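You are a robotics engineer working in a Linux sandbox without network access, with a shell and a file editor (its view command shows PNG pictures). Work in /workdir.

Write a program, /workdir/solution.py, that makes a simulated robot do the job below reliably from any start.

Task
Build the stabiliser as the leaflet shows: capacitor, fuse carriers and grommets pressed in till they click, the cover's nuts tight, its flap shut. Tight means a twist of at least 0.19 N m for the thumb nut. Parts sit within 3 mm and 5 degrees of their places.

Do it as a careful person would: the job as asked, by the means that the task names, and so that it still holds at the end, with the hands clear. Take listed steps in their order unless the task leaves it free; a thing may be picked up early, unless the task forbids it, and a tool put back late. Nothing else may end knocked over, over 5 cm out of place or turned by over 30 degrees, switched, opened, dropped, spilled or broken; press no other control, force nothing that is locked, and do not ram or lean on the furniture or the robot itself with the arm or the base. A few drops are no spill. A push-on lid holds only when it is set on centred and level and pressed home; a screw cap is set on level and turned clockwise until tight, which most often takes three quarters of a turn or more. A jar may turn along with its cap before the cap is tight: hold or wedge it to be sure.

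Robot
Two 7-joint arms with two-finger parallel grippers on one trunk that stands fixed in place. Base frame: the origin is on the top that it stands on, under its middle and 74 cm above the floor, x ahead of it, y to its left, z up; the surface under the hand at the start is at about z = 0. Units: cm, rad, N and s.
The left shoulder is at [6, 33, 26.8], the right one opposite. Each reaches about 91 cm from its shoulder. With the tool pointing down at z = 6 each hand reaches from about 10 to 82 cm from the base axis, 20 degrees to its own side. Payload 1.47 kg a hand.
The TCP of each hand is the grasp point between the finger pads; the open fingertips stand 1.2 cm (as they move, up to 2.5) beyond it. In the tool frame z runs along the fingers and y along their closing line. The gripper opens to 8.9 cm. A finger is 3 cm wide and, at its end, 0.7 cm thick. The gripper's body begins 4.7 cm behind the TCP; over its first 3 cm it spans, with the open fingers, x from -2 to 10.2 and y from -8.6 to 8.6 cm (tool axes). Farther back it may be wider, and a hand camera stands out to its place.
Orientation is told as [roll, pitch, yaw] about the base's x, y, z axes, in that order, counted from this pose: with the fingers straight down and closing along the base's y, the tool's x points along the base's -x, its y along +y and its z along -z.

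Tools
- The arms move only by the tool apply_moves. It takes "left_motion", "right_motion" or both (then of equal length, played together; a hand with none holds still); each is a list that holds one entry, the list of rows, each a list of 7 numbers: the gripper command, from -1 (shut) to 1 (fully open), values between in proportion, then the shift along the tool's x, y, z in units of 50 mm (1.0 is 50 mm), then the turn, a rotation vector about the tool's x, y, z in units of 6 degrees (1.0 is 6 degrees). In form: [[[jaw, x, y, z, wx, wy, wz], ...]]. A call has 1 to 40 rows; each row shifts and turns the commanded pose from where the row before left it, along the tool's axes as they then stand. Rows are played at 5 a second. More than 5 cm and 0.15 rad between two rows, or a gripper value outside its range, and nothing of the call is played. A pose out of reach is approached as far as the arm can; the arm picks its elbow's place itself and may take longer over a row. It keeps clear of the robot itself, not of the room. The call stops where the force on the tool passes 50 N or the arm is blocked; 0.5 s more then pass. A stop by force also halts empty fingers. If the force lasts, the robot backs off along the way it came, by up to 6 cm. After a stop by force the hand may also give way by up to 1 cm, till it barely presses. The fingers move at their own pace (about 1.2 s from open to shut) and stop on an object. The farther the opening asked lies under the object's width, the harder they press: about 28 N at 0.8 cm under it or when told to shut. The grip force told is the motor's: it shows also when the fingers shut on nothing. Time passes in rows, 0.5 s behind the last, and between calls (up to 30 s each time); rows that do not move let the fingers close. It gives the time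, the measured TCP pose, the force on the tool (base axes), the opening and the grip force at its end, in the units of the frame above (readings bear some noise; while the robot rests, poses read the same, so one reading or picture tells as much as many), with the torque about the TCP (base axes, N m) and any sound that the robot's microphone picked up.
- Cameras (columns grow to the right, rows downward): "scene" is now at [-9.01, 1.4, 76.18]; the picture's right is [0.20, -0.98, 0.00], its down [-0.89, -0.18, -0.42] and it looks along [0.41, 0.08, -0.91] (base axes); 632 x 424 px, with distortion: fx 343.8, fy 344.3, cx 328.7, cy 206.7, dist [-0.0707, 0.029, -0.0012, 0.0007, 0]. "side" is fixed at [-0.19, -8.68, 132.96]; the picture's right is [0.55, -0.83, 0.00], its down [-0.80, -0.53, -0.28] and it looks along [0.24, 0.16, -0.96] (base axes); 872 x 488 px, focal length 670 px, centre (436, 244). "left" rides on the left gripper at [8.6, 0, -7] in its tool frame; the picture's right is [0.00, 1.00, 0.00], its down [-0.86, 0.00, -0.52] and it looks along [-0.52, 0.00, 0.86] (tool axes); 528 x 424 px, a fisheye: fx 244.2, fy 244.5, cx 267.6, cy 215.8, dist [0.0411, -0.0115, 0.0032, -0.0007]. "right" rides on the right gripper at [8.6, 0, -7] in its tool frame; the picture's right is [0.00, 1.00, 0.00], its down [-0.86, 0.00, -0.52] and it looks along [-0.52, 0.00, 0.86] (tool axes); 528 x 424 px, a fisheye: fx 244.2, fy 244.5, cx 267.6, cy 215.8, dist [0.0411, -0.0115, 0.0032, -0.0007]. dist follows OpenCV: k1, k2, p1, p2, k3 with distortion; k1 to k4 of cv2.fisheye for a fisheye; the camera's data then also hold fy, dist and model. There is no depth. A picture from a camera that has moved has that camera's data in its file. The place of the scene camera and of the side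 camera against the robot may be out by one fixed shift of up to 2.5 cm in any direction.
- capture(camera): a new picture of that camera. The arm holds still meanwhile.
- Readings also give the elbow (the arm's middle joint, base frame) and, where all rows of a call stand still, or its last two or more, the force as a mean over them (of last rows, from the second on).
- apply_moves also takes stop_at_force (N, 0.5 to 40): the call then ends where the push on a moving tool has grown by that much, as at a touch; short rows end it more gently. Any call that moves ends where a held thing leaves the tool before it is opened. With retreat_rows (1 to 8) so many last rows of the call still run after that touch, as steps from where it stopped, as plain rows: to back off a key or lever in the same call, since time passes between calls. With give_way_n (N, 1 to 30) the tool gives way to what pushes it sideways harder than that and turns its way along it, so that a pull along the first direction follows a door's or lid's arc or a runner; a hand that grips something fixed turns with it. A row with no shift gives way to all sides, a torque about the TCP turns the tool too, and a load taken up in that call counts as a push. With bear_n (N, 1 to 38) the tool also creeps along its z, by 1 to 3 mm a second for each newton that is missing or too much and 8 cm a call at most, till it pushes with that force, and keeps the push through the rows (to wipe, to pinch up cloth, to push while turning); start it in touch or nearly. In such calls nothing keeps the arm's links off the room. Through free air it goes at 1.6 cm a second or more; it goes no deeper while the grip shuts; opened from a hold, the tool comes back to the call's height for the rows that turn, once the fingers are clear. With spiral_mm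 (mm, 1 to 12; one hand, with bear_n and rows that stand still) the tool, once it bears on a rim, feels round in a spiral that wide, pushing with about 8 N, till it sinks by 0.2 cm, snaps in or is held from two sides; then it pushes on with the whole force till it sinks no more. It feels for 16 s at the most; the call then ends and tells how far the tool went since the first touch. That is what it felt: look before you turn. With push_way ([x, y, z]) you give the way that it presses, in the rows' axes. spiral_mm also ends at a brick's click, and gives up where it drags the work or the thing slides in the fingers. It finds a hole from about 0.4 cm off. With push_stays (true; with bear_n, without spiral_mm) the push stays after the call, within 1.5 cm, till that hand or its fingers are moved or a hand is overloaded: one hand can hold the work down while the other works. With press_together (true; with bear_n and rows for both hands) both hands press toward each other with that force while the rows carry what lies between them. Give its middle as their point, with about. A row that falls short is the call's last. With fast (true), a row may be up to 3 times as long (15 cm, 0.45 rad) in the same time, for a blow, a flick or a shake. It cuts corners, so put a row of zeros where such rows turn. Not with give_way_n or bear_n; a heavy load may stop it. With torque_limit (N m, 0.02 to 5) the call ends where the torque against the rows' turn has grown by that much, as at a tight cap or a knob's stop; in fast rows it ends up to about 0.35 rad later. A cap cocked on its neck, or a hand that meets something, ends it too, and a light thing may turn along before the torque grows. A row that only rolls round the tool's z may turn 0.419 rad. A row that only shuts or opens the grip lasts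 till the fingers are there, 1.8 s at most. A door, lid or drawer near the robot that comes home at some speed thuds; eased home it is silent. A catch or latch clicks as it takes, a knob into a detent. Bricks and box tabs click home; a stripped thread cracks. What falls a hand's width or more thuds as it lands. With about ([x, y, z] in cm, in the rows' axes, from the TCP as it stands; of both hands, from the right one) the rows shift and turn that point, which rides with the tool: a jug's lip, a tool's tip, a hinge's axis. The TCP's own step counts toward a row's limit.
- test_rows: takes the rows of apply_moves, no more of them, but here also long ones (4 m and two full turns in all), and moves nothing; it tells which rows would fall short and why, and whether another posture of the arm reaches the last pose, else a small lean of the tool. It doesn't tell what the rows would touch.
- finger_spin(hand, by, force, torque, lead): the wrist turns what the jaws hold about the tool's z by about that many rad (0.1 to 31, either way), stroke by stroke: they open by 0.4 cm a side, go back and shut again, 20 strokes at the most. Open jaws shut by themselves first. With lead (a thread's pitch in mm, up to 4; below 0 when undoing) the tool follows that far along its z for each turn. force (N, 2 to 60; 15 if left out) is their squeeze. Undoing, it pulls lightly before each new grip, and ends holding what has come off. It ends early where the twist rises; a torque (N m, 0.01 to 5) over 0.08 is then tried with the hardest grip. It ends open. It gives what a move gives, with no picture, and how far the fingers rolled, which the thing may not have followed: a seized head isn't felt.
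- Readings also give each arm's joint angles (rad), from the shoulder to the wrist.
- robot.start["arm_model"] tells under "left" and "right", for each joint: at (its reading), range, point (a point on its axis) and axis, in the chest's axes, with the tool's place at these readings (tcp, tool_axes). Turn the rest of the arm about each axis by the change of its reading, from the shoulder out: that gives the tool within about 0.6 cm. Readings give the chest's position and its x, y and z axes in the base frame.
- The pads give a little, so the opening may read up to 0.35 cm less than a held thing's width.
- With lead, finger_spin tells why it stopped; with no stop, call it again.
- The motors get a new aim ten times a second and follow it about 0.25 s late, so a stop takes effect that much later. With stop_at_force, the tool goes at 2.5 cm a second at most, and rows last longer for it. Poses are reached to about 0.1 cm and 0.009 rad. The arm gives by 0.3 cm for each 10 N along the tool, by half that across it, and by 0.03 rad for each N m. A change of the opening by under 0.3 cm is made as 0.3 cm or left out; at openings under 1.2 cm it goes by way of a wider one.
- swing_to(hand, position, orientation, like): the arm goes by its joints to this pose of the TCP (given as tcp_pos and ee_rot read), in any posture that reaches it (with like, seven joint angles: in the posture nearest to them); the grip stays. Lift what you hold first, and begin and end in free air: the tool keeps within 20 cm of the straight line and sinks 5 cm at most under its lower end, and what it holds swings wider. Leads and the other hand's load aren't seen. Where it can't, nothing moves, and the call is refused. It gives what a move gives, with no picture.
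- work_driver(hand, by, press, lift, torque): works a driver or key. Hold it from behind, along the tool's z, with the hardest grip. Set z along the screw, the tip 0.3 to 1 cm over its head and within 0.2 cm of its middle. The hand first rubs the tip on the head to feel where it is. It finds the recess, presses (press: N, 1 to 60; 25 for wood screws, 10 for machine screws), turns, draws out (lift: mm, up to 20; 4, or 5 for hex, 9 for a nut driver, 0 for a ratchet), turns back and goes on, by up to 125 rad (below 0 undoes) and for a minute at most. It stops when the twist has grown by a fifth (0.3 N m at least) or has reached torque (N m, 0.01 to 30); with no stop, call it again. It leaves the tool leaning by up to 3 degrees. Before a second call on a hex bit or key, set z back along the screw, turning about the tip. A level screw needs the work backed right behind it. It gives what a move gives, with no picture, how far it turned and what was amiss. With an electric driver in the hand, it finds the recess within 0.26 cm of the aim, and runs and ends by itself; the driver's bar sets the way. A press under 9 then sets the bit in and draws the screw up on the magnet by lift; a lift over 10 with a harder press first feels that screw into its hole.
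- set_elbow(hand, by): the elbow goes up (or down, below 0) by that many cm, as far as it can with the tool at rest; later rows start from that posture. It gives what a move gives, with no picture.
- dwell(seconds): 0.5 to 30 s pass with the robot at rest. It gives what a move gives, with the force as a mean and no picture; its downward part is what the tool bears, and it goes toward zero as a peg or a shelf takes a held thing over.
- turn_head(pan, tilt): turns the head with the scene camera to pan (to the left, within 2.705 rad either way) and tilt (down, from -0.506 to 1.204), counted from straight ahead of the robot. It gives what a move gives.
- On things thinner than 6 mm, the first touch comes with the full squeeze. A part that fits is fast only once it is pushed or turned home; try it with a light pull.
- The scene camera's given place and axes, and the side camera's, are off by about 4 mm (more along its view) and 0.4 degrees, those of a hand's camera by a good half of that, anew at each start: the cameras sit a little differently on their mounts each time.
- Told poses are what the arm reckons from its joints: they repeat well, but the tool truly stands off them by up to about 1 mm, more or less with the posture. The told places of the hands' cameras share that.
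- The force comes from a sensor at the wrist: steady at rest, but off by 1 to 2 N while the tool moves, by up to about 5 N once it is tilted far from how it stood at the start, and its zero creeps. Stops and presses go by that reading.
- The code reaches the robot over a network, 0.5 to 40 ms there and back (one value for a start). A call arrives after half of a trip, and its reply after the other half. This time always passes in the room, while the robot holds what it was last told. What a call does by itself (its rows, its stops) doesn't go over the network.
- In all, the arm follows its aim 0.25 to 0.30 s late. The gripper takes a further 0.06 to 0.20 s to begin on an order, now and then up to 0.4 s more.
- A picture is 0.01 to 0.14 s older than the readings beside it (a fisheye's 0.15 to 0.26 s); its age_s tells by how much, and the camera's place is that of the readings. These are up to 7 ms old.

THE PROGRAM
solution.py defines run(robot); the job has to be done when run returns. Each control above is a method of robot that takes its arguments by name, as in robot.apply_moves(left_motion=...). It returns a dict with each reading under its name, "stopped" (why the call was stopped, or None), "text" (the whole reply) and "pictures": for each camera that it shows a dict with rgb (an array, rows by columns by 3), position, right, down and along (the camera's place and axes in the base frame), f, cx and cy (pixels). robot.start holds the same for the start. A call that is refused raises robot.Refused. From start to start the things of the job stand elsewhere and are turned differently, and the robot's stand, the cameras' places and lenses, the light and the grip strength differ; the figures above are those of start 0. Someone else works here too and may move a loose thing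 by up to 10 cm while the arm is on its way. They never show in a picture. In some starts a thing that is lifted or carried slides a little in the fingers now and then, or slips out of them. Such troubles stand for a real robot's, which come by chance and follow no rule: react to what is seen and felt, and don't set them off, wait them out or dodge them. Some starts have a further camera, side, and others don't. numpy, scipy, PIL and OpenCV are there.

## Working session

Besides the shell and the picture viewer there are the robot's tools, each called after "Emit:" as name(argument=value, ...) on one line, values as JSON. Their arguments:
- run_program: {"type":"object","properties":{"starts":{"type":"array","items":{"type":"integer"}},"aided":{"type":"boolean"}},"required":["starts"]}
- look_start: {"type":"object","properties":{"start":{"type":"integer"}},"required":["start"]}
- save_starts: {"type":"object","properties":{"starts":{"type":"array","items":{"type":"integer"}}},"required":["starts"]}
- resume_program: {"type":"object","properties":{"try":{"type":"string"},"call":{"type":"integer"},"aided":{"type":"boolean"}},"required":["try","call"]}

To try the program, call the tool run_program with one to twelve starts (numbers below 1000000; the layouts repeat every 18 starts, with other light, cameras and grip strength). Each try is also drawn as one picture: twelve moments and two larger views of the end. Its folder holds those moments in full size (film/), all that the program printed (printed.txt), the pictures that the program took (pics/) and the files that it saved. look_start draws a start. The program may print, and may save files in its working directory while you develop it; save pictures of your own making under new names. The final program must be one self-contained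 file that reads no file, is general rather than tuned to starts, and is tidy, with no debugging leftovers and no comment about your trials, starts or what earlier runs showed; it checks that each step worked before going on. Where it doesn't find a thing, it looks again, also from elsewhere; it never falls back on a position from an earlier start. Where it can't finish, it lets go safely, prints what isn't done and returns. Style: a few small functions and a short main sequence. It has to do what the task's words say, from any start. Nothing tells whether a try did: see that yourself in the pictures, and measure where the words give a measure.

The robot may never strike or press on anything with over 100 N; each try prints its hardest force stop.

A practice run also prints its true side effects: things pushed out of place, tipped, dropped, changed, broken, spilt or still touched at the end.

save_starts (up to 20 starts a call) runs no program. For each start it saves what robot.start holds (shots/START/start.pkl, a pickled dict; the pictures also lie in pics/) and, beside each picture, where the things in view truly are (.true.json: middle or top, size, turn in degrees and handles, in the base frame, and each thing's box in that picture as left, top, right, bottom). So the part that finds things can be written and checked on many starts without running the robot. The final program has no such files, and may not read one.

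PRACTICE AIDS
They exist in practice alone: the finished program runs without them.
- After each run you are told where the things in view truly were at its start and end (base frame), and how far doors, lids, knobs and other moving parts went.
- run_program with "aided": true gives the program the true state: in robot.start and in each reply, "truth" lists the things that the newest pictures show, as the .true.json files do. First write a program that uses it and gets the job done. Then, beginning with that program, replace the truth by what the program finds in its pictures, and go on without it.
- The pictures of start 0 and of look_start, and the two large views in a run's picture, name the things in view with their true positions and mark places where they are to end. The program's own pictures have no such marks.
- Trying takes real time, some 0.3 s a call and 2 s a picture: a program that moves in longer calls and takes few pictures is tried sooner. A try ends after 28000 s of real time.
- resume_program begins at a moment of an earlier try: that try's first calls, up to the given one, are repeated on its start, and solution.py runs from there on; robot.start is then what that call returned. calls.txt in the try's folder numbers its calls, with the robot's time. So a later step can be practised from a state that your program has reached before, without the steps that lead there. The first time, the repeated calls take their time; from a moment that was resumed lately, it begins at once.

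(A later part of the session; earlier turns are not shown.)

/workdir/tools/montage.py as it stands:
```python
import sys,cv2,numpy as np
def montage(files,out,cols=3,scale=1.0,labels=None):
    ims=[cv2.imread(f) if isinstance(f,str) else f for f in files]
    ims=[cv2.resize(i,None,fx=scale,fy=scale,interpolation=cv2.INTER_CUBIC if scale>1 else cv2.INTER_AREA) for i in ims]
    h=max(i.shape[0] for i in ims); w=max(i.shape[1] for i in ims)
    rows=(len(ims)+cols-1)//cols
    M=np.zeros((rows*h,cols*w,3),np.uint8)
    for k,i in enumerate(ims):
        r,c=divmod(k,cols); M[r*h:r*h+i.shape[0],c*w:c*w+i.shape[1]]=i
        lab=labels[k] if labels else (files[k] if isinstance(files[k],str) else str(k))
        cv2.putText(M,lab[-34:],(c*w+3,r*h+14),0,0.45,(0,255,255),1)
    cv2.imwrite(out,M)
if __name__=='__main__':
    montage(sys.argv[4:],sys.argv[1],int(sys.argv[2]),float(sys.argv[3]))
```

```bash
cd /workdir && cat /tmp/t7.py; cat src/i_job.py
```

```text
from fake import *
ims=[]
for d in ('040_start4025','038_start4011'):
  for n in calls(d,'capacitor has moved')[:4]:
    views,L=runviews(d,n-22,n); v=views[-1]
    t=[t for u in views for t in u.truth if t['name']=='capacitor'][-1]
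    ims.append(label(crop(v,t['centre'],6,300),str(n)))
    vs=[u for u in views if u.caller=='look'][-2:]
    th=examine(capacitor,vs,np.array(t['centre']))
    if th:
        print(d,n,t['centre'],th.centre,th.pose[2,:3],'shows',shows([v],th),[shows([u],th) for u in vs],'clear',v.read(v.clear,v.project(th.centre[None])))
        px=v.project(place(th.pose,[[0,0,z] for z in (.8,1.5,2.2,3,3.7)])+[0,0,1]); print(v.read(v.colour,px))
sheet(ims,4)
# ---------------------------------------------------------------------------- the job

def awkwardness(arms, poses):
    """How hard it is, with the case in these poses, to lean over its end with a fuse carrier and to stand upright on its other seats."""
    jobs = [*(shift(x, 0, 2.3) @ turn("z", 180) @ carrier.holds[5][1][None] for x in FUSES),
            *(shift(x, -4.9, 6.3) @ around(2) @ DOWN for x in NOTCHES), *(shift(x, 0, 9.7) @ around(4) @ DOWN for x in STUDS)]
    return np.max([np.min([access(arm, chain(poses, tools), 4.5)[0].reshape(len(poses), -1).min(1) for arm in arms], 0) for tools in jobs], 0)


def handier_places(arms, pose):
    """Ways along which the case can slide to a handier place, each with its cost. None if it stands well enough.

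    After several setbacks it does not stand well if something lies close beside it."""
    room, balls = arms[0].room, Solid(box("any", span(0, 11), span(0, 5.3), (0.5, 2.5))).balls()

    def crowding(poses):
        return np.maximum(5 - room.tree.query(place(poses, balls[:, :3]))[0].min(-1), 0)

    if awkwardness(arms, pose[None])[0] < 4 and (room.setbacks < 4 or crowding(pose) < 2):
        return []
    steps = np.array([(x, y, 0, 0, 0, angle) for x in range(-8, 25, 4) for y in range(-16, 17, 4) for angle in np.arange(-1.6, 1.7, 0.4)])
    ways = about(pose, [0, 0, 0], steps[:, None] * np.linspace(0, 1, 9)[:, None])
    gaps = room.gap(place(ways, balls[:, :3]), balls[:, 3])
    effort = 0.08 * norm(steps * [1, 1, 0, 0, 0, 10], axis=1) + crowding(ways[:, -1])
    effort[(gaps < min(0.45, gaps[0, 0] - 0.2)).any(1) | (abs(steps).max(1) < 0.1)] = np.inf
    nearest = [k for k in np.argsort(effort)[:250] if np.isfinite(effort[k])]
    costs = effort[nearest] + awkwardness(arms, ways[nearest, -1])
    return [(costs[k], ways[nearest[k]]) for k in np.argsort(costs)[:6] if np.isfinite(costs[k])]


def place_case(arms):
    """Slides the case, by its wall or by the cover's handle, to a handier place if there is need for one."""
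    room, unit, plans = arms[0].room, arms[0].room.unit, []
    room.unit = None
    ways, room.unit = handier_places(arms, unit.pose), unit
    holds, opening = np.array([grip for _, grip in unit.kind.holds]), unit.kind.holds[0][0] + 1.4
    for arm, (cost, way) in itertools.product(arms, ways):
        joints, more = arm.postures(shift(z=RISE) @ way[0] @ holds, *(way[::2, None] @ holds))
        more += access(arm, way[0] @ holds, opening)[0]
        plans += [(cost + more[k], arm, shift(z=RISE) @ way[0] @ grip, joints[k], way @ grip) for k, grip in enumerate(holds)]
    if plans:
        _, arm, _, _, tools = first_of(plans)
        arm.grip(opening)
        if not arm.line(tools[0], pace=0.6, stop_at_force=8):
            raise Trouble("the fingers met something")
        arm.grip(0)
        for tool in tools[1:]:
            if not arm.line(shift(z=0.2) @ tool, pace=0.5, pause=0, stop_at_force=25):
                break
        unit.pose = tool @ inv(tools[0]) @ unit.pose
        release(arm)
        survey(arms)


def press_down(arm, height, force):
    """Presses straight down towards a height, each time harder, until something snaps or the force is reached."""
    for limit in np.linspace(12, force, 6):
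        if "snap" not in arm.room.heard:
            arm.line(shift(z=height - 0.5 - 0.04 * limit - arm.pose[2, 3]) @ arm.pose, pace=0.1, pause=3, stop_at_force=limit)


def push_home(arms, top):
    """Presses on a part with the fingertips, which leave room for a wall between them."""
    unit, tools, plans = arms[0].room.unit, top @ shift(z=fingertip(0.7)) @ around(2) @ DOWN, []
    for arm in arms:
        joints, cost = arm.postures(shift(z=RISE + 2) @ unit.pose @ tools, unit.pose @ tools)
        plans += zip(cost, [arm] * 2, shift(z=RISE + 2) @ unit.pose @ tools, joints, tools)
    _, arm, _, _, tool = first_of(plans)
    arm.grip(0.7)
    locate(unit, [arm.picture()])
    arm.line(shift(z=2.5) @ unit.pose @ tool, pace=0.5, stop_at_force=6)
    press_down(arm, tool[2, 3], 36)
    arm.line(shift(z=RISE + 2) @ arm.pose)


def sits(arms, kind, seat):
    """Whether, after a setback, a part stands in the seat, as it may if it slipped from the fingers right over it.

    After several setbacks the answer is now and then no in any case, so that a jammed part gets taken out."""
    room = arms[0].room
    if not room.setbacks or room.whim() > 0.7:
        return False
    views = [view.expect(room.unit) for view in look_inside(arms)]
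    parts = [Thing(kind, room.unit.pose @ seat @ shift(z=z)) for z in np.linspace(0, kind.entry[0], 5)]
    quality, part = max(((shows(views, part), part) for part in parts), key=lambda fit: fit[0])
    return quality > 0.15 and quality + refine(kind, part.pose, views, SAG)[1] > 0.92


def press_in(arms, kind, seat):
    """Presses a part in until it snaps: in the grip first, and from above if the grip is too weak for it."""
    room = arms[0].room
    if not sits(arms, kind, seat):
        arm = fetch(arms, kind, seat)
        room.heard = ""
        press_down(arm, offer(arm, seat), 27)
        release(arm)
    for _ in range(2):
        if "snap" not in room.heard:
            push_home(arms, seat @ shift(z=kind.solid.corners[-1, 2]))
    if "snap" not in room.heard:
        raise Trouble(f"the {kind.name} does not snap in")


def inspect(arms):
    """Looks into the case, and keeps as seated only the parts that are still to be seen in their seats."""
    room, views = arms[0].room, look_inside(arms)
    seated, room.seated, room.unit = room.seated, {}, Thing(case, room.unit.pose)
    views = [view.expect(room.unit) for view in views]
    for name, (kind, seat) in seated.items():
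        if shows(views, Thing(kind, room.unit.pose @ seat)) > -0.1:
            room.join(name, kind, seat)


def put_on(arms, kind, seat):
    arm = fetch(arms, kind, seat)
    offer(arm, seat)
    arm.line(shift(z=-0.6) @ arm.pose, pace=0.1, stop_at_force=4)
    release(arm)


def start_nut(arms, seat):
    """Gets a nut on to the thread of its stud, and a hand on it. Returns that arm.

    If the nut stands there already, or if the hand sinks too far with it, it is gripped anew and tried with a light pull."""
    if not sits(arms, nut, seat):
        arm = fetch(arms, nut, seat)
        height = offer(arm, seat)
        arm.line(shift(z=-0.8) @ arm.pose, pace=0.07, stop_at_force=3)
        if arm.pose[2, 3] > height:
            return arm
        release(arm)
    unit, seat = arms[0].room.unit, seat @ shift(z=THREAD / 2)
    arm, width, grip, _ = approach(Thing(nut, unit.pose @ seat), [(0, arm, nut.holds[0], None) for arm in arms], nut.turns)
    locate(unit, [arm.picture()])
    grasp(arm, Thing(nut, unit.pose @ seat), width, grip)
    if not caught(arm):
        raise Trouble("the nut does not catch the thread")
    return arm


def screw_on(arms, kind, seat):
    """Sets a nut on its stud and spins it down the thread until the wrist feels more twist than the job asks for.

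    The fingers creep along the nut as they grip it anew, so they are brought level with it between spins."""
    arm = start_nut(arms, seat)
    arm.held, home, thread = None, (seat @ kind.holds[0][1])[2, 3], THREAD
    for torque in (0.24, 0.24, 0.24, 0.24, 0.22, 0.21):
        arm.take(arm.robot.finger_spin(hand=arm.side, by=31, force=15, torque=torque, lead=10 * PITCH))
        thread -= PITCH * arm.reply["fingers rolled"] / (2 * np.pi)
        if arm.width < 2.4:
            raise Trouble("the nut fell off")
        if "rose to the torque" in (arm.reply["stopped"] or "") and thread < THREAD / 3:
            return release(arm)
        arm.line(shift(z=home + max(thread, 0) - arm.pose[2, 3]) @ arm.pose, arm.width, pace=0.1, stop_at_force=4)
    release(arm)
    raise Stuck("the nut does not come tight")


def shut_flap(arms):
    """Tips the flap over with the closed fingers and presses it down until it clicks."""
    unit, plans = arms[0].room.unit, []
    arc = [(3.27 - 4.8 * np.cos(angle), 6.9 + 4.8 * np.sin(angle)) for angle in np.radians([75, 55, 35, 15, 0])]
    track = shift(-6.3, *np.transpose([(8.5, 16.5), (8.5, 11.5), *arc, (-1.5, 6.35)]))
    for arm, roll, lean in itertools.product(arms, (90, -90), (0, 15, 30)):
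        path = unit.pose @ track @ turn("x", lean) @ shift(0, 1.5, fingertip(0)) @ turn("z", roll) @ DOWN
        joints, cost = arm.postures(*path[[0, 1, -1], None])
        plans.append((cost[0] + lean / 20, arm, path[0], joints[0], path))
    _, arm, _, _, path = first_of(plans)
    arm.grip(0)
    arm.room.heard = ""
    for pose in path[1:]:
        if not arm.line(pose, pace=0.4, pause=0, stop_at_force=10):
            break
    arm.line(shift(z=RISE + 2) @ arm.pose)
    if "click" not in arm.room.heard:
        raise Trouble("the flap did not click")


PARTS = {"capacitor": (press_in, capacitor, shift(6.8, 1.4, 0.8)),
         **{f"fuse carrier {k + 1}": (press_in, carrier, shift(x, 0, 2.3)) for k, x in enumerate(FUSES)},
         **{f"grommet {k + 1}": (press_in, grommet, shift(x, -4.9, 3.3)) for k, x in enumerate(NOTCHES)},
         "cover": (put_on, cover, shift(z=5.95)),
         **{f"thumb nut {k + 1}": (screw_on, nut, shift(x, 0, 6.9)) for k, x in enumerate(STUDS)}}


def put_away(arm):
    """Lays the held part on a free patch if it is small, or else where it came from, or else on whatever is below."""
    part = arm.source
    patches = [] if part.kind is cover else [chain(free_patches(arm.room, part.kind), around(8), lowered(part))]
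    for poses in [*patches, part.pose]:
        with contextlib.suppress(NoWay):
            return set_down(arm, poses)
    arm.line(shift(z=-arm.pose[2, 3]) @ arm.pose, pace=0.4, stop_at_force=4)
    release(arm)


def stand_back(arms):
    """Lifts the hands clear, and sets down whatever they hold."""
    for arm in arms:
        if arm.pose[2, 3] < 16:
            arm.line(shift(z=16 - arm.pose[2, 3]) @ arm.pose, pace=1.2)
        if arm.held:
            put_away(arm)


def get_ready(arms):
    """Maps the table, checks the cameras and puts the case where all its seats can be reached."""
    room = arms[0].room
    stand_back(arms)
    survey(arms)
    for arm in arms:
        if not arm.calibrated:
            calibrate(arm)
    if room.setbacks % 2 == 0 and (room.setbacks or not room.seated):
        place_case(arms)


def attempt(arms, step, *arguments):
    """Does a step. After any trouble it maps the table anew and starts the step over."""
    room = arms[0].room
    for room.setbacks in range(11):
        try:
            if room.setbacks or not room.views:
                get_ready(arms)
            return step(arms, *arguments)
        except (Trouble, arms[0].robot.Refused) as trouble:
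            reason = str(trouble)
    raise Stuck(reason)


def run(robot):
    arms = wake(robot)
    room = arms[0].room
    try:
        while undone := [name for name in PARTS if name not in room.seated]:
            step, kind, seat = PARTS[undone[0]]
            attempt(arms, step, kind, seat)
            room.join(undone[0], kind, seat)
            if room.setbacks and step is press_in:
                attempt(arms, inspect)
        attempt(arms, shut_flap)
    except Stuck as reason:
        print(f"Stopped: {reason}. Not done:", *(f"{name}," for name in PARTS if name not in room.seated), "flap.")
    for arm in arms:
        with contextlib.suppress(Trouble, robot.Refused):
            stand_back([arm])
    for arm in arms:
        arm.park()
```

```bash
cd /workdir && cat src/d_fitting.py src/f_arm.py
```

```text
# ---------------------------------------------------------------------------- fitting shapes to pictures

def about(pose, point, steps):
    """The pose, shifted and turned about one of its points by steps in the room's axes."""
    pivot = shift(*np.moveaxis(place(pose, [point])[..., 0, :], -1, 0))
    return pivot @ nudge(steps) @ inv(pivot) @ pose


def judge(kind, views, spot, count=26):
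    """A function that scores poses near a spot by the colours, and tells how much of what it might score that is."""
    samples, limit = [], 0
    for view in views:
        steps = np.linspace(-1, 1, count) * (1.1 * kind.size + 0.7) * view.focus[0] / norm(spot - origin(view.pose))
        pixels = view.project(spot) + np.reshape(np.meshgrid(steps, steps), (2, -1)).T
        pixels = pixels[view.read(view.clear, pixels)]
        colours, usual, behind = (view.read(image, pixels) for image in (view.colour, view.usual, view.depth))
        table = {name: evidence(colours, usual, name) for name in set(kind.rough.paints)}
        gains = np.array([table[name] for name in kind.rough.paints[:-1]] + [0 * usual])
        samples.append((origin(view.pose), view.rays(pixels), behind, gains))
        limit += np.max([table[name] for name, _ in kind.signs if name in table], 0, initial=0).sum()

    def verdict(poses):
        total, area = 0, 0
        for eye, rays, behind, gains in samples:
            depth, paint = kind.rough.cast(poses, eye, rays)
            paint[depth > behind + 0.4] = -1
            total, area = total + gains[paint, np.arange(len(rays))].sum(1), area + (paint >= 0).sum(1)
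        return total / (np.maximum(area, limit) + 10), total
    return verdict


def shows(views, thing):
    """How well a thing explains the colours at its place."""
    return judge(thing.kind, views, thing.centre)(thing.pose[None])[0][0]


def settle(kind, poses, ground):
    """The poses, lifted out of the table, or else set down on a thing."""
    if ground is None:
        return shift(z=-np.minimum(place(poses, kind.solid.corners)[..., 2].min(1), 0)) @ poses
    balls = kind.rough.balls(0.4)
    return shift(z=ground.kind.solid.support(place(inv(ground.pose) @ poses, balls[:, :3]), balls[:, 3])) @ poses


def match(kind, views, spot, heights=(0,), ground=None):
    """For each way that a thing may lie near a spot, the best first: its score, how well it explains the colours, and its pose.

    Given heights above the table to start from, or something that it has fallen on, the thing may also lie raised and tilted."""
    verdict, random = judge(kind, views, spot), np.random.default_rng(0)
    tilt = 0.3 if ground else 0.07 * any(heights)
    spread = np.array([0.6, 0.6, 0.5 * any(heights), tilt, tilt, min(0.3, 1.2 / kind.size)])
    best = []
    for rest in kind.rests:
        poses = settle(kind, chain(shift(*spot[:2], np.array(heights)), around(18), rest), ground)
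        score = verdict(poses)[1]
        for scale in np.repeat([1, 0.6, 0.35, 0.2, 0.1], 2 if tilt else 1):
            keep = np.argsort(-score)[:int(3 + 6 * scale)]
            fresh = about(poses[random.choice(keep, 50)], kind.solid.centre, random.normal(size=(50, 6)) * spread * scale)
            fresh[:len(keep)] = about(poses[keep], kind.solid.middle[0], [0, 0, 0, 0, 0, np.pi])
            fresh = settle(kind, fresh, ground)
            poses, score = np.vstack([poses[keep], fresh]), np.r_[score[keep], verdict(fresh)[1]]
        best.append(poses[score.argmax()])
    quality, score = verdict(np.array(best))
    return [(score[k], quality[k], best[k]) for k in np.argsort(-score)]


def trace(kind, pose, view, reach):
    """Points on the shape's visible edges, the ways across them, and the pixels at which the picture has them."""
    starts, ends = kind.strokes[reach > 2]
    points = (starts + ends) / 2
    pixels, along = view.project(place(pose, points)), view.project(place(pose, ends)) - view.project(place(pose, starts))
    across = along[:, ::-1] * [1, -1] / (norm(along, axis=1, keepdims=True) + 1e-9)
    depths, paints = kind.solid.cast(pose[None], origin(view.pose), view.rays(pixels + np.multiply.outer([-0.5, 0.5], across)))
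    sides = kind.solid.paints[paints]
    vague = np.isin(sides, ("shade", "blue"))
    keep = ((sides[0] != sides[1]) & (sides != "any").all(0) & ~vague.all(0) & (depths.max(0) > norm(place(pose, points) - origin(view.pose), axis=1) - 0.3)
            & view.read(view.clear, pixels + np.multiply.outer([-2, 2], across)).all(0) & (norm(along, axis=1) > 0.6))
    points, pixels, across, sides, vague = points[keep], pixels[keep], across[keep], sides[:, keep], vague[:, keep]
    if not len(points):
        return points, across, pixels
    offsets = np.arange(-reach - 1.5, reach + 1.6, 0.5)
    line = (pixels[:, None] + offsets[:, None] * across[:, None]).astype(np.float32)
    rgb, colours = (cv2.remap(image, line, None, cv2.INTER_CUBIC) for image in (view.rgb, view.colour))
    left, right = alike = np.full((2,) + line.shape[:2], 0.3)
    for name in set(sides[~vague]):
        alike[sides == name] = likeness(colours, name)[np.nonzero(sides == name)[1]] + 0.003
    lean = np.log(left / right)
    slope = norm(rgb[:, 4:] - rgb[:, :-4], axis=-1)
    before, at, after = slope[:, :-2], slope[:, 1:-1], slope[:, 2:]
    merit = at * (at >= before) * (at > after) * np.clip(lean[:, 1:-5] - lean[:, 5:-1], 0, 1) * np.sqrt(left[:, :-6] * right[:, 6:])
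    peak = offsets[3:-3] + 0.25 * (after - before) / np.maximum(2 * at - before - after, 1e-6)
    offset = np.where(merit.max(1) > 0.3, peak[np.arange(len(peak)), merit.argmax(1)], 99)
    return points, across, pixels + offset[:, None] * across


def refine(kind, pose, views, freedom, frame=None, mount=np.zeros(6), reaches=(6, 3, 2, 2)):
    """Pulls a pose on to the edges in the pictures, as far as its freedom in that frame lets it.

    Returns the pose, the share of its edges that were met, and a correction of the camera's mount within the given freedom."""
    frame = shift(*place(pose, [kind.solid.centre])[0]) if frame is None else frame
    scale, state = np.r_[freedom, mount], np.zeros(12)

    def seen(view, states):
        return view.pose @ inv(nudge(states[..., 6:] * mount)) @ inv(view.pose) @ frame @ nudge(states[..., :6] * freedom) @ inv(frame) @ pose

    for reach in reaches:
        traces = [trace(kind, seen(view, state), view, reach) for view in views]
        weight = np.concatenate([np.full(len(points), 150 / (len(points) + 30)) for points, _, _ in traces])
        for tolerance in (0.8 * reach, 0.5 * reach + 0.5, 0.3 * reach + 0.9):
            states = state + 0.01 * np.eye(13, 12, -1)
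            misfit = np.hstack([((view.project(place(seen(view, states), points)) - target) * across).sum(-1)
                                for view, (points, across, target) in zip(views, traces)])
            slopes = (misfit[1:] - misfit[0]) / 0.01
            pull = slopes * weight / (1 + (misfit[0] / tolerance) ** 2) ** 2
            state = state - np.linalg.solve(pull @ slopes.T + np.eye(12), pull @ misfit[0] + state)
    step = state * scale
    return frame @ nudge(step[:6]) @ inv(frame) @ pose, (abs(misfit[0]) < 1).sum() / (len(weight) + 5), nudge(step[6:])


def spots(kind, views, count):
    """The likeliest places for a thing, well inside the map: where a top view of it fits the maps of its telling colours, above all the last.

    A view counts for less where it shows no table round about, as something may stand in its way."""
    steps = np.arange(-int(kind.size / CELL) - 3, int(kind.size / CELL) + 4) * CELL
    rays = np.stack(np.meshgrid(steps, steps, [-200], indexing="ij"), -1).reshape(-1, 3)
    tops = kind.rough.paints[kind.rough.cast(chain(around(24), kind.rests), [0, 0, 200], rays)[1]].reshape(-1, len(steps), len(steps))
    fits = []
    for colour, height in kind.signs:
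        points, shown, seen = FLOOR + [0, 0, height], 0, 0.3
        for view in views:
            pixels = view.project(points)
            distance = norm(points - origin(view.pose), axis=-1)
            weight = view.read(view.clear, pixels) * (view.read(view.depth, pixels) > distance) * (30 / distance) ** 3
            weight *= 0.1 + ndimage.uniform_filter(view.read(view.green, pixels) * 1.0, len(steps) + 6) ** 2
            shown, seen = shown + weight * likeness(view.read(view.colour, pixels), colour), seen + weight
        fits.append(np.max([cv2.filter2D(shown / seen, -1, mask / mask.sum() - ~mask / (~mask).sum(), borderType=cv2.BORDER_CONSTANT)
                            for mask in tops == colour if mask.any()], 0).clip(0))
    fit = np.sqrt(fits[-1] * (0.75 * fits[0] + 0.25 * fits[-1]))
    peaks = (fit == ndimage.maximum_filter(fit, len(steps) // 4 + 2)) & (fit > 0.07) & (FLOOR[..., 1] < FLOOR[0, -1, 1] - 24)
    return FLOOR[peaks][np.argsort(-fit[peaks])[:count]] + [0, 0, kind.solid.centre[2]]


def strays(kind, view, count=3):
    """The places on the view's background thing that show most of a part's colours."""
    gains = np.max([evidence(view.colour, view.usual, name) for name, _ in kind.signs], 0) * view.clear * (view.depth < 1e3)
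    blobs = ndimage.gaussian_filter(gains.clip(0), 8)
    peaks = np.argwhere((blobs == ndimage.maximum_filter(blobs, 31)) & (blobs > 0.1) & (view.depth < 1e3))
    peaks = peaks[np.argsort(-blobs[tuple(peaks.T)])[:count]]
    return origin(view.pose) + view.rays(peaks[:, ::-1]) * (ndimage.minimum_filter(view.depth, 9)[tuple(peaks.T)][:, None] - 1.5)


def best_views(kind, views, spot, count=3):
    """The views that show most of what lies at a spot, and of the table around it."""
    inner, outer = spot + np.multiply.outer([0.6 * kind.size, kind.size + 1], around(12)[:, :3, 0])
    merit = np.array([view.read(view.clear, view.project(inner)).mean() * (0.3 + view.read(view.green, view.project(outer)).mean())
                      / norm(spot - origin(view.pose)) for view in views]) ** 2
    return [views[k] for k in np.argsort(-merit)[:count] if merit[k] >= 0.2 * merit.max()]
# ---------------------------------------------------------------------------- the arms

OPEN = 8.9
# The right arm stretched upright, from its shoulder: link, the two ends of a rod, and its radius with a margin.
LINKS = [(0, (0, 0, -10), (0, 0, -2), 7), (2, (0, 7, 0), (0, 7, 11.5), 6.8), (2, (0, 0, 2), (0, 0, 23), 5.8),
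         (3, (2, 1, 26), (5.2, 2, 29.3), 6), (4, (5.2, -7, 29.3), (-2.5, -7, 37.5), 7),
         (4, (-2.5, 0, 37.5), (-2.5, 0, 49), 5.7), (5, (-2.5, -4, 54), (-2.5, -5.5, 63.5), 6),
         (6, (-2.5, 2, 63.5), (-10.1, 0, 61), 5.5), (6, (-10.1, 0, 64), (-10.1, 0, 71), 5.5)]
SEEDS = [(swivel, lean) for swivel in (0, -0.6, 0.6, -1.2, 1.2) for lean in (-0.5, 0.5)]


class Arm:
    """One arm: its kinematics, its clearances and its motions."""

    def __init__(self, robot, side, room):
        self.robot, self.side, self.room, self.other = robot, side, room, None
        model, chest = robot.start["arm_model"][side], np.array(robot.start["chest position"])
        self.zero, self.limits = np.array(model["at"]), np.array(model["range"])
        self.points = np.array(model["point"]) + chest
        self.axes = np.array(model["axis"]) / norm(model["axis"], axis=1, keepdims=True)
        self.twists = np.zeros((7, 4, 4))
        self.twists[:, :3, :3] = np.cross(np.eye(3), self.axes[:, None])
        self.twists[:, :3, 3] = np.cross(self.points, self.axes)
        self.tool = shift(*(model["tcp"] + chest))
        self.tool[:3, :3] = Rotation.from_matrix(np.transpose(model["tool_axes"])).as_matrix()
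        self.sense = np.sign(self.axes[0, 2])
        rods = [(link, point * [1, self.sense, 1] + self.points[0], radius) for link, a, b, radius in LINKS
                for point in np.linspace(a, b, int(norm(np.subtract(a, b)) / 5) + 2)]
        self.link, centres, self.radii = map(np.array, zip(*rods))
        self.centres = place(inv(self.frames(np.zeros(7))[self.link]), centres[:, None])
        self.held, self.source, self.width, self.tare = None, None, 0, np.zeros(3)
        self.take(robot.start)
        self.opening, self.home = self.width, self.joints
        room.fixtures.append(Solid(disc("white", *self.points[0, :2], 6.5, (0, 1.5)), disc("white", *self.points[0, :2], 5.2, (0, 20))))
        self.eye, self.mount, self.calibrated = inv(self.pose) @ View(robot.start["pictures"][side]).told, np.eye(4), False

    def take(self, reply):
        self.reply = reply
        self.room.heard += " ".join(line for line in reply["text"].splitlines() if "heard" in line)
        self.pose = shift(*reply[self.side + "_tcp_pos"]) @ DOWN
        self.pose[:3, :3] = Rotation.from_euler("xyz", reply[self.side + "_ee_rot"]).as_matrix() @ DOWN[:3, :3]
        self.joints = np.array(reply[self.side + "_joint angles"])
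        before, self.width, self.force = self.width, reply[self.side + "_gripper_width"], np.array(reply[self.side + "_force"])
        if self.held and (self.width < (0.6 if before >= 0.6 else 0.1) or "left the tool" in reply["text"]):
            self.held = self.held if 0.1 < self.width < 0.6 else None
            raise Trouble("the part slipped")

    def frames(self, joints):
        """How each link is displaced at these joint angles."""
        frames = [np.broadcast_to(np.eye(4), joints.shape[:-1] + (4, 4))]
        for twist, angle in zip(self.twists, np.moveaxis(joints - self.zero, -1, 0)[..., None, None]):
            frames.append(frames[-1] @ (np.eye(4) + np.sin(angle) * twist + (1 - np.cos(angle)) * (twist @ twist)))
        return np.stack(frames, -3)

    def solve(self, goals, joints, rounds=25):
        """The joint angles nearest to the given ones that reach the goals, and whether they do."""
        for _ in range(rounds):
            frames = self.frames(joints)
            tool = frames[:, 7] @ self.tool
            axes = (frames[:, :7, :3, :3] @ self.axes[..., None])[..., 0]
            levers = origin(tool)[:, None] - place(frames[:, :7], self.points[:, None])[:, :, 0]
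            jacobian = np.concatenate([np.cross(axes, levers) / 30, axes], -1)
            spin = step_of(goals @ inv(tool))[:, 3:]
            error = np.hstack([(origin(goals) - origin(tool)) / 30, spin])
            step = (jacobian @ np.linalg.solve(np.swapaxes(jacobian, 1, 2) @ jacobian + 1e-3 * np.eye(6), error[..., None]))[..., 0]
            joints = joints + step / np.maximum(1, 2.5 * abs(step).max(1, keepdims=True))
        return joints, norm(error, axis=1) < 0.004

    def slack(self, joints):
        return np.minimum(joints - self.limits[:, 0], self.limits[:, 1] - joints).min(-1)

    def body(self, joints):
        return place(self.frames(joints)[..., self.link, :, :], self.centres)[..., 0, :]

    def hand(self):
        """Balls that fill the gripper and what it holds, in the tool's frame."""
        balls = gripper(max(self.width, 0)).balls()
        if self.held:
            load = self.held.kind.rough.balls(0.5)
            balls = np.vstack([balls, np.c_[place(self.held.pose, load[:, :3]), load[:, 3]]])
        return balls

    def gap(self, joints, hand=None):
        """The clearance of the arm in these postures: as things stand if the hand is given, else with the other arm at home."""
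        if len(joints) > 200:
            return np.concatenate([self.gap(half, hand) for half in np.array_split(joints, 2)])
        balls = gripper(4.0).balls(1.5) if hand is None else hand
        body, tips = self.body(joints), place(self.frames(joints)[:, 7] @ self.tool, balls[:, :3])
        centres, radii = np.concatenate([body, tips], 1), np.r_[self.radii, balls[:, 3]]
        outer, inner = np.r_[self.link >= 6, np.ones(len(balls), bool)], self.link <= 2
        other, palm = self.other, gripper(OPEN).balls(3)
        posture = other.home if hand is None else other.joints
        theirs = np.vstack([other.body(posture), place(other.frames(posture)[7] @ other.tool, palm[:, :3])])
        gaps = [self.room.gap(body[:, ~inner], self.radii[~inner]), (self.room.wall_distance(body) - self.radii).min(1),
                between(centres, radii, theirs[None], np.r_[other.radii, palm[:, 3]] + 1),
                between(centres[:, outer], radii[outer], body[:, inner], self.radii[inner])]
        return np.min(gaps + ([] if hand is None else [self.room.gap(tips, balls[:, 3])]), 0)

    def rate(self, joints, reached):
        """How awkward these postures are; infinite where they will not do."""
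        cost = np.full(len(joints), np.inf)
        twist = abs(joints[:, 0] + joints[:, 2])
        good = reached & (self.slack(joints) > 0.12) & (twist < 1.9)
        if good.any():
            gap, joints = self.gap(joints[good]), joints[good]
            cost[good] = (np.where(gap > 0, 0.4 * (3 - gap), np.inf) + 0.4 * abs(joints[:, 2]) + 0.15 * abs(joints[:, 4])
                          + 3 * np.maximum(0.5 - self.slack(joints), 0) + 3 * np.maximum(0.5 - joints[:, [3, 5]].min(1), 0)
                          + np.maximum(-0.9 - joints[:, 1], 0) + 5 * np.maximum(twist[good] - 1.6, 0))
        return cost

    def postures(self, *stages):
        """For each series of poses the best posture to begin it in, and its cost."""
        wrist = place(stages[0], [[0, 0, -25]])[:, 0] - self.points[0]
        bearing = np.arctan2(wrist[:, 1], wrist[:, 0])
        roll = bearing - np.arctan2(stages[0][:, 1, 1], stages[0][:, 0, 1]) - np.pi / 2
        seeds = np.zeros((len(SEEDS), len(wrist), 7)) + [0, 0, 0, 1.8, 0, 1.4, 0]
        for seed, (swivel, lean) in zip(seeds, SEEDS):
            seed[:, 0], seed[:, 1], seed[:, 2], seed[:, 6] = self.sense * bearing + swivel, lean, -swivel, self.sense * roll
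        first, reached = self.solve(np.tile(stages[0], (len(SEEDS), 1, 1)), seeds.reshape(-1, 7))
        joints = first = (first + np.pi) % (2 * np.pi) - np.pi
        cost = self.rate(first, reached)
        for stage in stages[1:]:
            joints, reached = self.solve(np.tile(stage, (len(SEEDS), 1, 1)), joints, 8)
            cost = np.maximum(cost, self.rate(joints, reached & np.isfinite(cost)))
        cost = (cost + 0.1 * norm(first - self.joints, axis=1)).reshape(len(SEEDS), -1)
        return first.reshape(seeds.shape)[cost.argmin(0), np.arange(len(wrist))], cost.min(0)

    def passable(self, start, end):
        """Whether the arm can swing straight between two postures."""
        share = np.linspace(0, 1, int(abs(end - start).max() / 0.06) + 3)[:, None]
        path = start + share * (end - start)
        gaps, track = self.gap(path, self.hand()), origin(self.frames(path)[:, 7] @ self.tool)
        straight = track[0] + share * (track[-1] - track[0])
        return (gaps.min() > min(1.2, gaps[0] - 0.15, max(gaps[-1], 0) - 0.15)
                and norm(track - straight, axis=1).max() < 17 and track[:, 2].min() > straight[:, 2].min() - 4)

    def web(self, end):
        """Free postures around the way to a given one, the two ends first, and the cost of swinging between any two."""
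        ends, random = np.array([self.joints, end]), self.room.random
        tools = self.frames(ends)[:, 7] @ self.tool
        anchors = np.vstack([self.solve(away @ tools, ends)[0] for away in shift([0, 0, 0, 0, 8, 16], 0, [0, 4, 10, 18, 3, 8])] + [self.home])
        (first, second), (share, scale) = random.choice(anchors, (2, 600)), random.random((2, 600, 1))
        scatter = scale * random.normal(size=(600, 7)) * [0.5, 0.4, 0.5, 0.4, 0.3, 0.4, 0.3]
        nodes = np.vstack([anchors, first + share * (second - first) + scatter])
        gaps, costs = self.gap(nodes, self.hand()), self.rate(nodes, True)
        gaps[:2], costs[:2] = 3, 0
        usable = np.flatnonzero((gaps > 0.3) & (costs < 2.8))[:300]
        nodes, tolls = nodes[usable], 0.1 + np.maximum(1.5 - gaps[usable], 0) + 0.05 * costs[usable]
        return nodes, (nodes[:, None] - nodes) ** 2 @ [1, 1, 0.6, 0.6, 0.2, 0.3, 0.05] + tolls[:, None] + tolls

    def routes(self, end):
        """Series of postures that lead to the given one through free air."""
        if self.passable(self.joints, end):
            yield [end]
        for _ in range(2):
            yield from self.detours(*self.web(end), end)

    def detours(self, nodes, costs, end):
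        costs[0, 1] = costs[1, 0] = 0
        passable = functools.cache(lambda a, b: self.passable(nodes[a], nodes[b]))
        for _ in range(150):
            onward, way = dijkstra(costs, indices=1, return_predecessors=True)[1], [0]
            while onward[way[-1]] >= 0:
                way.append(onward[way[-1]])
            blocked = [stage for stage in zip(way, way[1:]) if not passable(*stage)]
            if way[-1] == 1 and not blocked:
                stops, blocked = way[:2], [way[:2]]
                for node in way[2:]:
                    stops = stops[:-1 if costs[stops[-2], node] and passable(stops[-2], node) else None] + [node]
                yield [*nodes[stops[1:-1]], end]
            for a, b in blocked:
                costs[a, b] = costs[b, a] = 0

    def swing(self, joints, pose=None):
        """Swings straight to a posture. Tells whether the robot agreed to."""
        pose = self.frames(joints)[7] @ self.tool if pose is None else pose
        angles = Rotation.from_matrix((pose @ DOWN)[:3, :3]).as_euler("xyz")
        try:
            self.take(self.robot.swing_to(hand=self.side, position=origin(pose).tolist(),
                                          orientation=angles.tolist(), like=joints.tolist()))
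        except self.robot.Refused:
            return False
        return True

    @property
    def parked(self):
        return abs(self.joints - self.home).max() < 0.25

    def park(self):
        if not self.parked:
            with contextlib.suppress(NoWay):
                self.travel(None, self.home)

    def travel(self, goal, joints):
        """Swings to a pose, in the given posture. Where the arm meets something it goes back a stage."""
        if joints is not self.home:
            self.other.park()
        routes = self.routes(joints)
        for _ in range(8):
            for via in next(routes, []):
                before = self.joints
                if not self.swing(via, goal if via is joints else None):
                    break
                if self.reply["stopped"]:
                    self.room.give_way(self.body(self.joints), self.radii)
                    self.swing(before)
                    raise NoWay("the arm met something")
                routes = self.routes(joints)
                if norm(self.body(self.joints) - self.body(via), axis=1).max() > 4:
                    break
                if via is joints:
                    return
        raise NoWay("the arm finds no free way")

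    def line(self, goal, opening=None, pace=2.5, pause=1, **options):
        """Moves the tool straight to a pose, by pace cm a row. Tells whether it got there unhindered."""
        self.opening = self.opening if opening is None else opening
        step = step_of(inv(self.pose) @ goal)
        count = int(min(max(norm(step[:3]) / pace, 25 * norm(step[3:]) / pace), 36)) + 1
        shifts = Rotation.from_rotvec(np.arange(count)[:, None] / count * step[3:]).inv().apply(step[:3] / count)
        jaw = float(np.clip(2 * self.opening / OPEN - 1, -1, 1))
        rows = [[jaw, *(row / 5).tolist(), *(np.degrees(step[3:]) / count / 6).tolist()] for row in shifts]
        self.take(self.robot.apply_moves(**{self.side + "_motion": [rows + [[jaw] + [0] * 6] * pause]}, **options))
        return not self.reply["stopped"] and "out of reach" not in self.reply["text"]

    def grip(self, opening):
        self.opening = opening
        row = [float(np.clip(2 * opening / OPEN - 1, -1, 1))] + [0] * 6
        self.take(self.robot.apply_moves(**{self.side + "_motion": [[row] * 3]}))

    def picture(self):
        """Lets the arm come to rest, as a picture is a little older than its readings, and takes one."""
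        self.take(self.robot.dwell(seconds=0.5))
        self.tare = self.force
        return View(self.robot.capture(camera=self.side)["pictures"][self.side], self.pose, self.width, self.mount)


def between(centres, radii, others, other_radii):
    """The least gap between two sets of balls."""
    squares = (centres ** 2).sum(-1)[..., None] + (others ** 2).sum(-1)[:, None] - 2 * centres @ np.swapaxes(others, 1, 2)
    return (np.sqrt(abs(squares)) - radii[:, None] - other_radii).min((1, 2))
```

```bash
cd /workdir && cat tools/fake.py | head -120; ls runs 2>/dev/null | tail -30; grep -l "has moved" */*/printed.txt 2>/dev/null | head -40
```

```text
037_start4004
037_start4005
037_start4006
037_start4007
038_start4008
038_start4009
038_start4010
038_start4011
038_start4012
038_start4013
038_start4014
038_start4015
039_start4016
039_start4017
039_start4018
039_start4019
039_start4020
039_start4021
039_start4022
039_start4023
039_start4024
040_start4017
040_start4018
040_start4020
040_start4021
040_start4022
040_start4023
040_start4025
040_start4026
040_start4027cat: tools/fake.py: No such file or directory
```

```bash
cd /workdir && ls tools; cat tools/py; F=$(find / -name fake.py -not -path "*/site-packages/*" 2>/dev/null | head -1); echo $F; cat $F | head -150; ls runs/040_start4025 | head; cat tools/dev_solution.py
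```

```text
before.py
build.py
case_solution.py
dev_solution.py
ev
late_solution.py
lg
montage.py
nuts.py
py
seq.py
sub.py
surveys.py
truth.py
#!/bin/bash
cd /workdir && python tools/build.py && OMP_NUM_THREADS=1 OPENBLAS_NUM_THREADS=1 PYTHONPATH=$PYTHONPATH:dev exec python "$@"
/workdir/dev/fake.py
import sys,pickle; sys.path[:0]=['/workdir','/workdir/dev','/workdir/tools']
from prog import *
from montage import montage
np.set_printoptions(precision=2,suppress=True,linewidth=170)
class Fake:
    class Refused(Exception): pass
    def __init__(s,n): s.start=pickle.load(open(f'/workdir/shots/{n}/start.pkl','rb'))
def setup(n):
    r=Fake(n); room=Room(); L,R=Arm(r,'left',room),Arm(r,'right',room); L.other,R.other=R,L
    return r,room,L,R
def teleport(*arms):
    def travel(s,goal,joints):
        route=s.route(joints); print('  travel',s.side,origin(goal),joints,'vias',len(route)-1); s.joints=joints; s.pose=goal; s.parked=False
    Arm.travel=travel
import glob,json
def dataset(d,n0=0,n1=1e9):
    L=pickle.load(open(d+'/log.pkl','rb')); views=[]
    files=[f for f in sorted(glob.glob(d+'/pics/*.png'),key=lambda f:int(f.split('/')[-1].split('_')[0])) if f.endswith(('left.png','right.png')) and '/000_' not in f]
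    for e,f in zip(L['log'],files[max(len(files)-len(L['log']),0):]):
        if not n0<=e.get('n',0)<=n1: continue
        p=json.load(open(f[:-4]+'.json')); p['rgb']=cv2.imread(f)[:,:,::-1].copy()
        v=View(p,e['tool'],e['opening']); v.__dict__.update(e); v.old=int(d.split('/')[-1][:3]<='023'); views.append(v)
    return views,L
def gam(im,g=.65): return (255*(np.clip(im,0,255)/255.)**g).astype(np.uint8)[:,:,::-1].copy()
def hmap(h,s=3,top=12):
    im=cv2.applyColorMap((np.clip(h/top,0,1)*255).astype(np.uint8),cv2.COLORMAP_TURBO)[::-1,::-1]; return cv2.resize(im,None,fx=s,fy=s,interpolation=0)
KIND={'stabiliser case':'case','painted cover':'cover','capacitor':'capacitor','fuse carrier':'carrier','cable grommet':'grommet','thumb nut':'nut'}
KIND={k:globals()[v] for k,v in KIND.items()}
def datasets(pat="01[23]*"):
    for d in sorted(glob.glob("/workdir/runs/"+pat)):
        try: views,L=dataset(d)
        except FileNotFoundError: continue
        yield d.split('/')[-1],views,L
def overlay(kind,pose,v,r=None,s=300,reach=2):
    c=place(pose,[kind.solid.centre])[0]; p=v.project(c); R=int((r or kind.size*1.25)*244/norm(origin(v.pose)-c))
    p=np.round(p); im=cv2.resize(gam(cv2.getRectSubPix(v.rgb,(2*R+1,2*R+1),tuple(map(float,p)))),(s,s),interpolation=cv2.INTER_CUBIC); k=s/(2*R+1)
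    pts,ac,tg=trace(kind,pose,v,reach); px=v.project(place(pose,pts))
    for a,b in zip(px,tg):
        cv2.circle(im,tuple(np.round(((a-p+R+.5)*k-.5)*16).astype(int)),16,(0,0,255) if norm(a-b)>1 else (255,0,255),-1,cv2.LINE_AA,4)
    return im
def sheet(ims,n,f='v/m.png'):
    ims=list(ims)+[ims[0]*0]*(-len(ims)%n); cv2.imwrite('/workdir/'+f,np.vstack([np.hstack(ims[i:i+n]) for i in range(0,len(ims),n)]))
def label(im,t): cv2.putText(im,t,(3,14),0,.45,(0,255,255),1,cv2.LINE_AA); return im
FLAT_=np.array([1,1,.01,.001,.001,.3]); MOUNT_=np.array([.2,.2,.3,.004,.004,.004])
def calibrated():
    f='/tmp/mounts.pkl'
    import os
    M=pickle.load(open(f,'rb')) if os.path.exists(f) else {}
    for d,views,L in datasets():
        sv=[v for v in views if v.tag=='survey']
        for side in('left','right'):
            if (d,side) not in M:
                sp=spots(case,sv,1)[0]
                vs=[v for v in views if v.tag=='stabiliser case' and v.side==side]
                pose=match(case,vs,sp)[0][2]; vs+=best_views(case,[v for v in sv if v.side==side],sp,2)
                pose=shift(*origin(pose)[:2])@turn('z',np.degrees(np.arctan2(pose[1,0],pose[0,0])))
                M[d,side]=refine(case,pose,vs,FLAT_,mount=MOUNT_,reaches=(8,6,3,2,2))[2]; pickle.dump(M,open(f,'wb'))
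        for v in views: v.pose=v.told@M[d,v.side]
        yield d,views,L
def closeviews(views,L,name):
    ts=[t for t in L['truth'] if t['name']==name]
    for t in ts:
        vs=[v for v in views if v.tag==name and min(ts,key=lambda u:norm(v.project(np.array(u['centre']))-v.centre-[0,-30])) is t]
        if vs: yield t,vs
def world(d,views):
    r,room,A,B=setup(int(d.split('start')[1])%18); arms=[A,B]
    sv=[v for v in views if v.tag=='survey']; room.find_walls(sv,.5)
    for arm in arms:
        places = shift(arm.points[0, 0] + np.array([[20], [28]]), arm.points[0, 1] * np.array([1, 1.25]), 50)
        joints, cost = arm.postures(chain(places, around(8), DOWN)); arm.home=arm.joints=joints[cost.argmin()]
    room.redraw(sv); room.carve(*views)
    sp=spots(case,sv,1)[0]; room.unit=Thing(case,refine(case,match(case,best_views(case,sv,sp),sp)[0][2],best_views(case,sv,sp),FLAT)[0]); room.clear(CASE,room.unit.pose,1.3)
    for s in room.fixtures: room.clear(s,np.eye(4),1)
    return room,arms,sv
def gname(h): return f"w{h[0]}l{np.degrees(np.arccos(-h[1][2,2])):.0f}{'u' if h[1][2,0]>.01 else 'd' if h[1][2,0]<-.01 else ''}"
def worst(room,tool,opening):
    b=gripper(opening).balls(); c=place(tool,b[:,:3]); g=np.array([room.gap(c[i:i+1],b[i:i+1,3]) for i in range(len(b))]); k=g.argmin()
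    return f"{g[k]:.2f} ball {b[k]} at {c[k]} (case {place(inv(room.unit.pose),c[k:k+1])[0]})"
def explain(arms,kind,P,play=1.4,lim=-1.5):
    room=arms[0].room
    for w,g in kind.holds:
        Ts=chain(P,kind.turns,g); Ts=Ts[(Ts[:,2,2]<-.45)&(abs(Ts[:,2,1])<.3)]
        if not len(Ts): continue
        b=gripper(w+play).balls(); gp=np.min([room.gap(place(shift(z=z)@Ts,b[:,:3]),b[:,3]) for z in (0,1.5,4)],0); T=Ts[gp.argmax()]
        if gp.max()>lim: print('  ',gname((w,g)),f'{gp.max():.2f}',worst(room,T,w+play).split('(')[0],[a.postures(shift(z=RISE)@T[None],T[None])[1] for a in arms])
def why(arm,T):
    st=T[None]; self=arm
    rate=Arm.rate; got=[]
    def r(s,j,re): got.append((j,re)); return rate(s,j,re)
    Arm.rate=r; arm.postures(st); Arm.rate=rate
    J,R=got[0]; seen=[]
    for j,re in zip(J,R):
        if not re or any(abs(j-k).max()<.3 for k in seen): continue
        seen.append(j); joints=j[None]
        balls = gripper(4.0).balls(1.5)
        body, tips = self.body(joints), place(self.frames(joints)[:, 7] @ self.tool, balls[:, :3])
        centres, radii = np.concatenate([body, tips], 1), np.r_[self.radii, balls[:, 3]]
        outer, inner = np.r_[self.link >= 6, np.ones(len(balls), bool)], self.link <= 2
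        other, palm = self.other, gripper(OPEN).balls(3)
        theirs = np.vstack([other.body(other.home), place(other.frames(other.home)[7] @ other.tool, palm[:, :3])])
        gaps = [self.room.gap(body[:, ~inner], self.radii[~inner]), (self.room.wall_distance(body) - self.radii).min(1),
                between(centres, radii, theirs[None], np.r_[other.radii, palm[:, 3]] + 1),
                between(centres[:, outer], radii[outer], body[:, inner], self.radii[inner])]
        print('   ',arm.side,j,f'slack {arm.slack(j):.2f} room/wall/other/self',np.ravel(gaps))
def runviews(d,n0=0,n1=1e9):
    views,L=dataset('/workdir/runs/'+d,n0,n1)
    return views,L
NAMED={k.name:k for k in (case,cover,capacitor,carrier,grommet,nut)}
def crop(v,c,r,s=250):
    p=v.project(np.array(c,float)); R=int(r*244/norm(origin(v.pose)-c)); return cv2.resize(gam(cv2.getRectSubPix(v.rgb,(2*R+1,2*R+1),tuple(map(float,np.round(p))))),(s,s),interpolation=cv2.INTER_CUBIC)
def full(n):
    kind=case
    seats=[a[1:] for a in PARTS.values()]
    for k,s in seats[:n]: kind=kind.joined(k,s)
    return kind
def unitkind(v):
    return next(k for k in FULL if len(k.solid.pieces)>=v.joined+getattr(v,'old',0))
FULL=[full(n) for n in range(9)]
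def truepose(v,name='stabiliser case'):
    t=[t for t in v.truth if t['name']==name][0]; return shift(*t['centre'][:2])@turn('z',t['yaw'])
def rel(a,b):
    d=step_of(inv(a)@b); return np.r_[d[:3],np.degrees(d[3:])]
def parts(self,joints,hand=None):
    balls = self.hand() if hand is None else hand
    body, tips = self.body(joints), place(self.frames(joints)[:, 7] @ self.tool, balls[:, :3])
    centres, radii = np.concatenate([body, tips], 1), np.r_[self.radii, balls[:, 3]]
    outer, inner = np.r_[self.link >= 6, np.ones(len(balls), bool)], self.link <= 2
    other, palm = self.other, gripper(OPEN).balls(3); posture=other.joints
    theirs = np.vstack([other.body(posture), place(other.frames(posture)[7] @ other.tool, palm[:, :3])])
    return dict(room=self.room.gap(body[:, ~inner], self.radii[~inner]),wall=(self.room.wall_distance(body) - self.radii).min(1),other=between(centres, radii, theirs[None], np.r_[other.radii, palm[:, 3]] + 1),
                self=between(centres[:, outer], radii[outer], body[:, inner], self.radii[inner]),hand=self.room.gap(tips, balls[:, 3]))
def noway(pat):
    a,goal,j=pickle.load(open(glob.glob('/workdir/runs/'+pat)[0],'rb')); a.room.index(); return a,goal,j
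def scene(d,n0,n1):
    """room as of the views between two calls"""
    import re
    views,L=runviews(d,n0,n1); r,room,A,B=setup(int(d.split('start')[1])%18); arms=[A,B]
    room.right,room.back=[float(x) for x in re.findall(r'find_walls \S+ (\S+) (\S+)',open(f'/workdir/runs/{d}/log.txt').read())[-1]]
    for arm in arms:
        places = shift(arm.points[0, 0] + np.array([[20], [28]]), arm.points[0, 1] * np.array([1, 1.25]), 50)
        joints, cost = arm.postures(chain(places, around(8), DOWN)); arm.home=arm.joints=joints[cost.argmin()]
    vs=[v for v in views if n0<=v.n<=n1 and v.caller=='look']
    room.redraw(vs[:10]); room.unit=Thing(unitkind(vs[-1]),next(e['unit'] for e in L['log'] if e['n']>=vs[-1].n and e['unit'] is not None)); room.clear(room.unit.kind.solid,room.unit.pose,1.3)
    for s in room.fixtures: room.clear(s,np.eye(4),1)
    room.carve(*vs[10:]); room.seated=dict(enumerate(SEATS[:[len(k.solid.pieces) for k in FULL].index(len(room.unit.kind.solid.pieces))]))
    return room,arms,vs
import re
def calls(d,pat):
    out=[];last=0
    for l in open(f'/workdir/runs/{d}/log.txt'):
calls.txt
film
film.png
log.pkl
log.txt
pics
printed.txt
prog_used.py
solution.py
import sys; sys.path[:0]=['/workdir','/workdir/dev']
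import debug
def run(robot): debug.run(robot)
```

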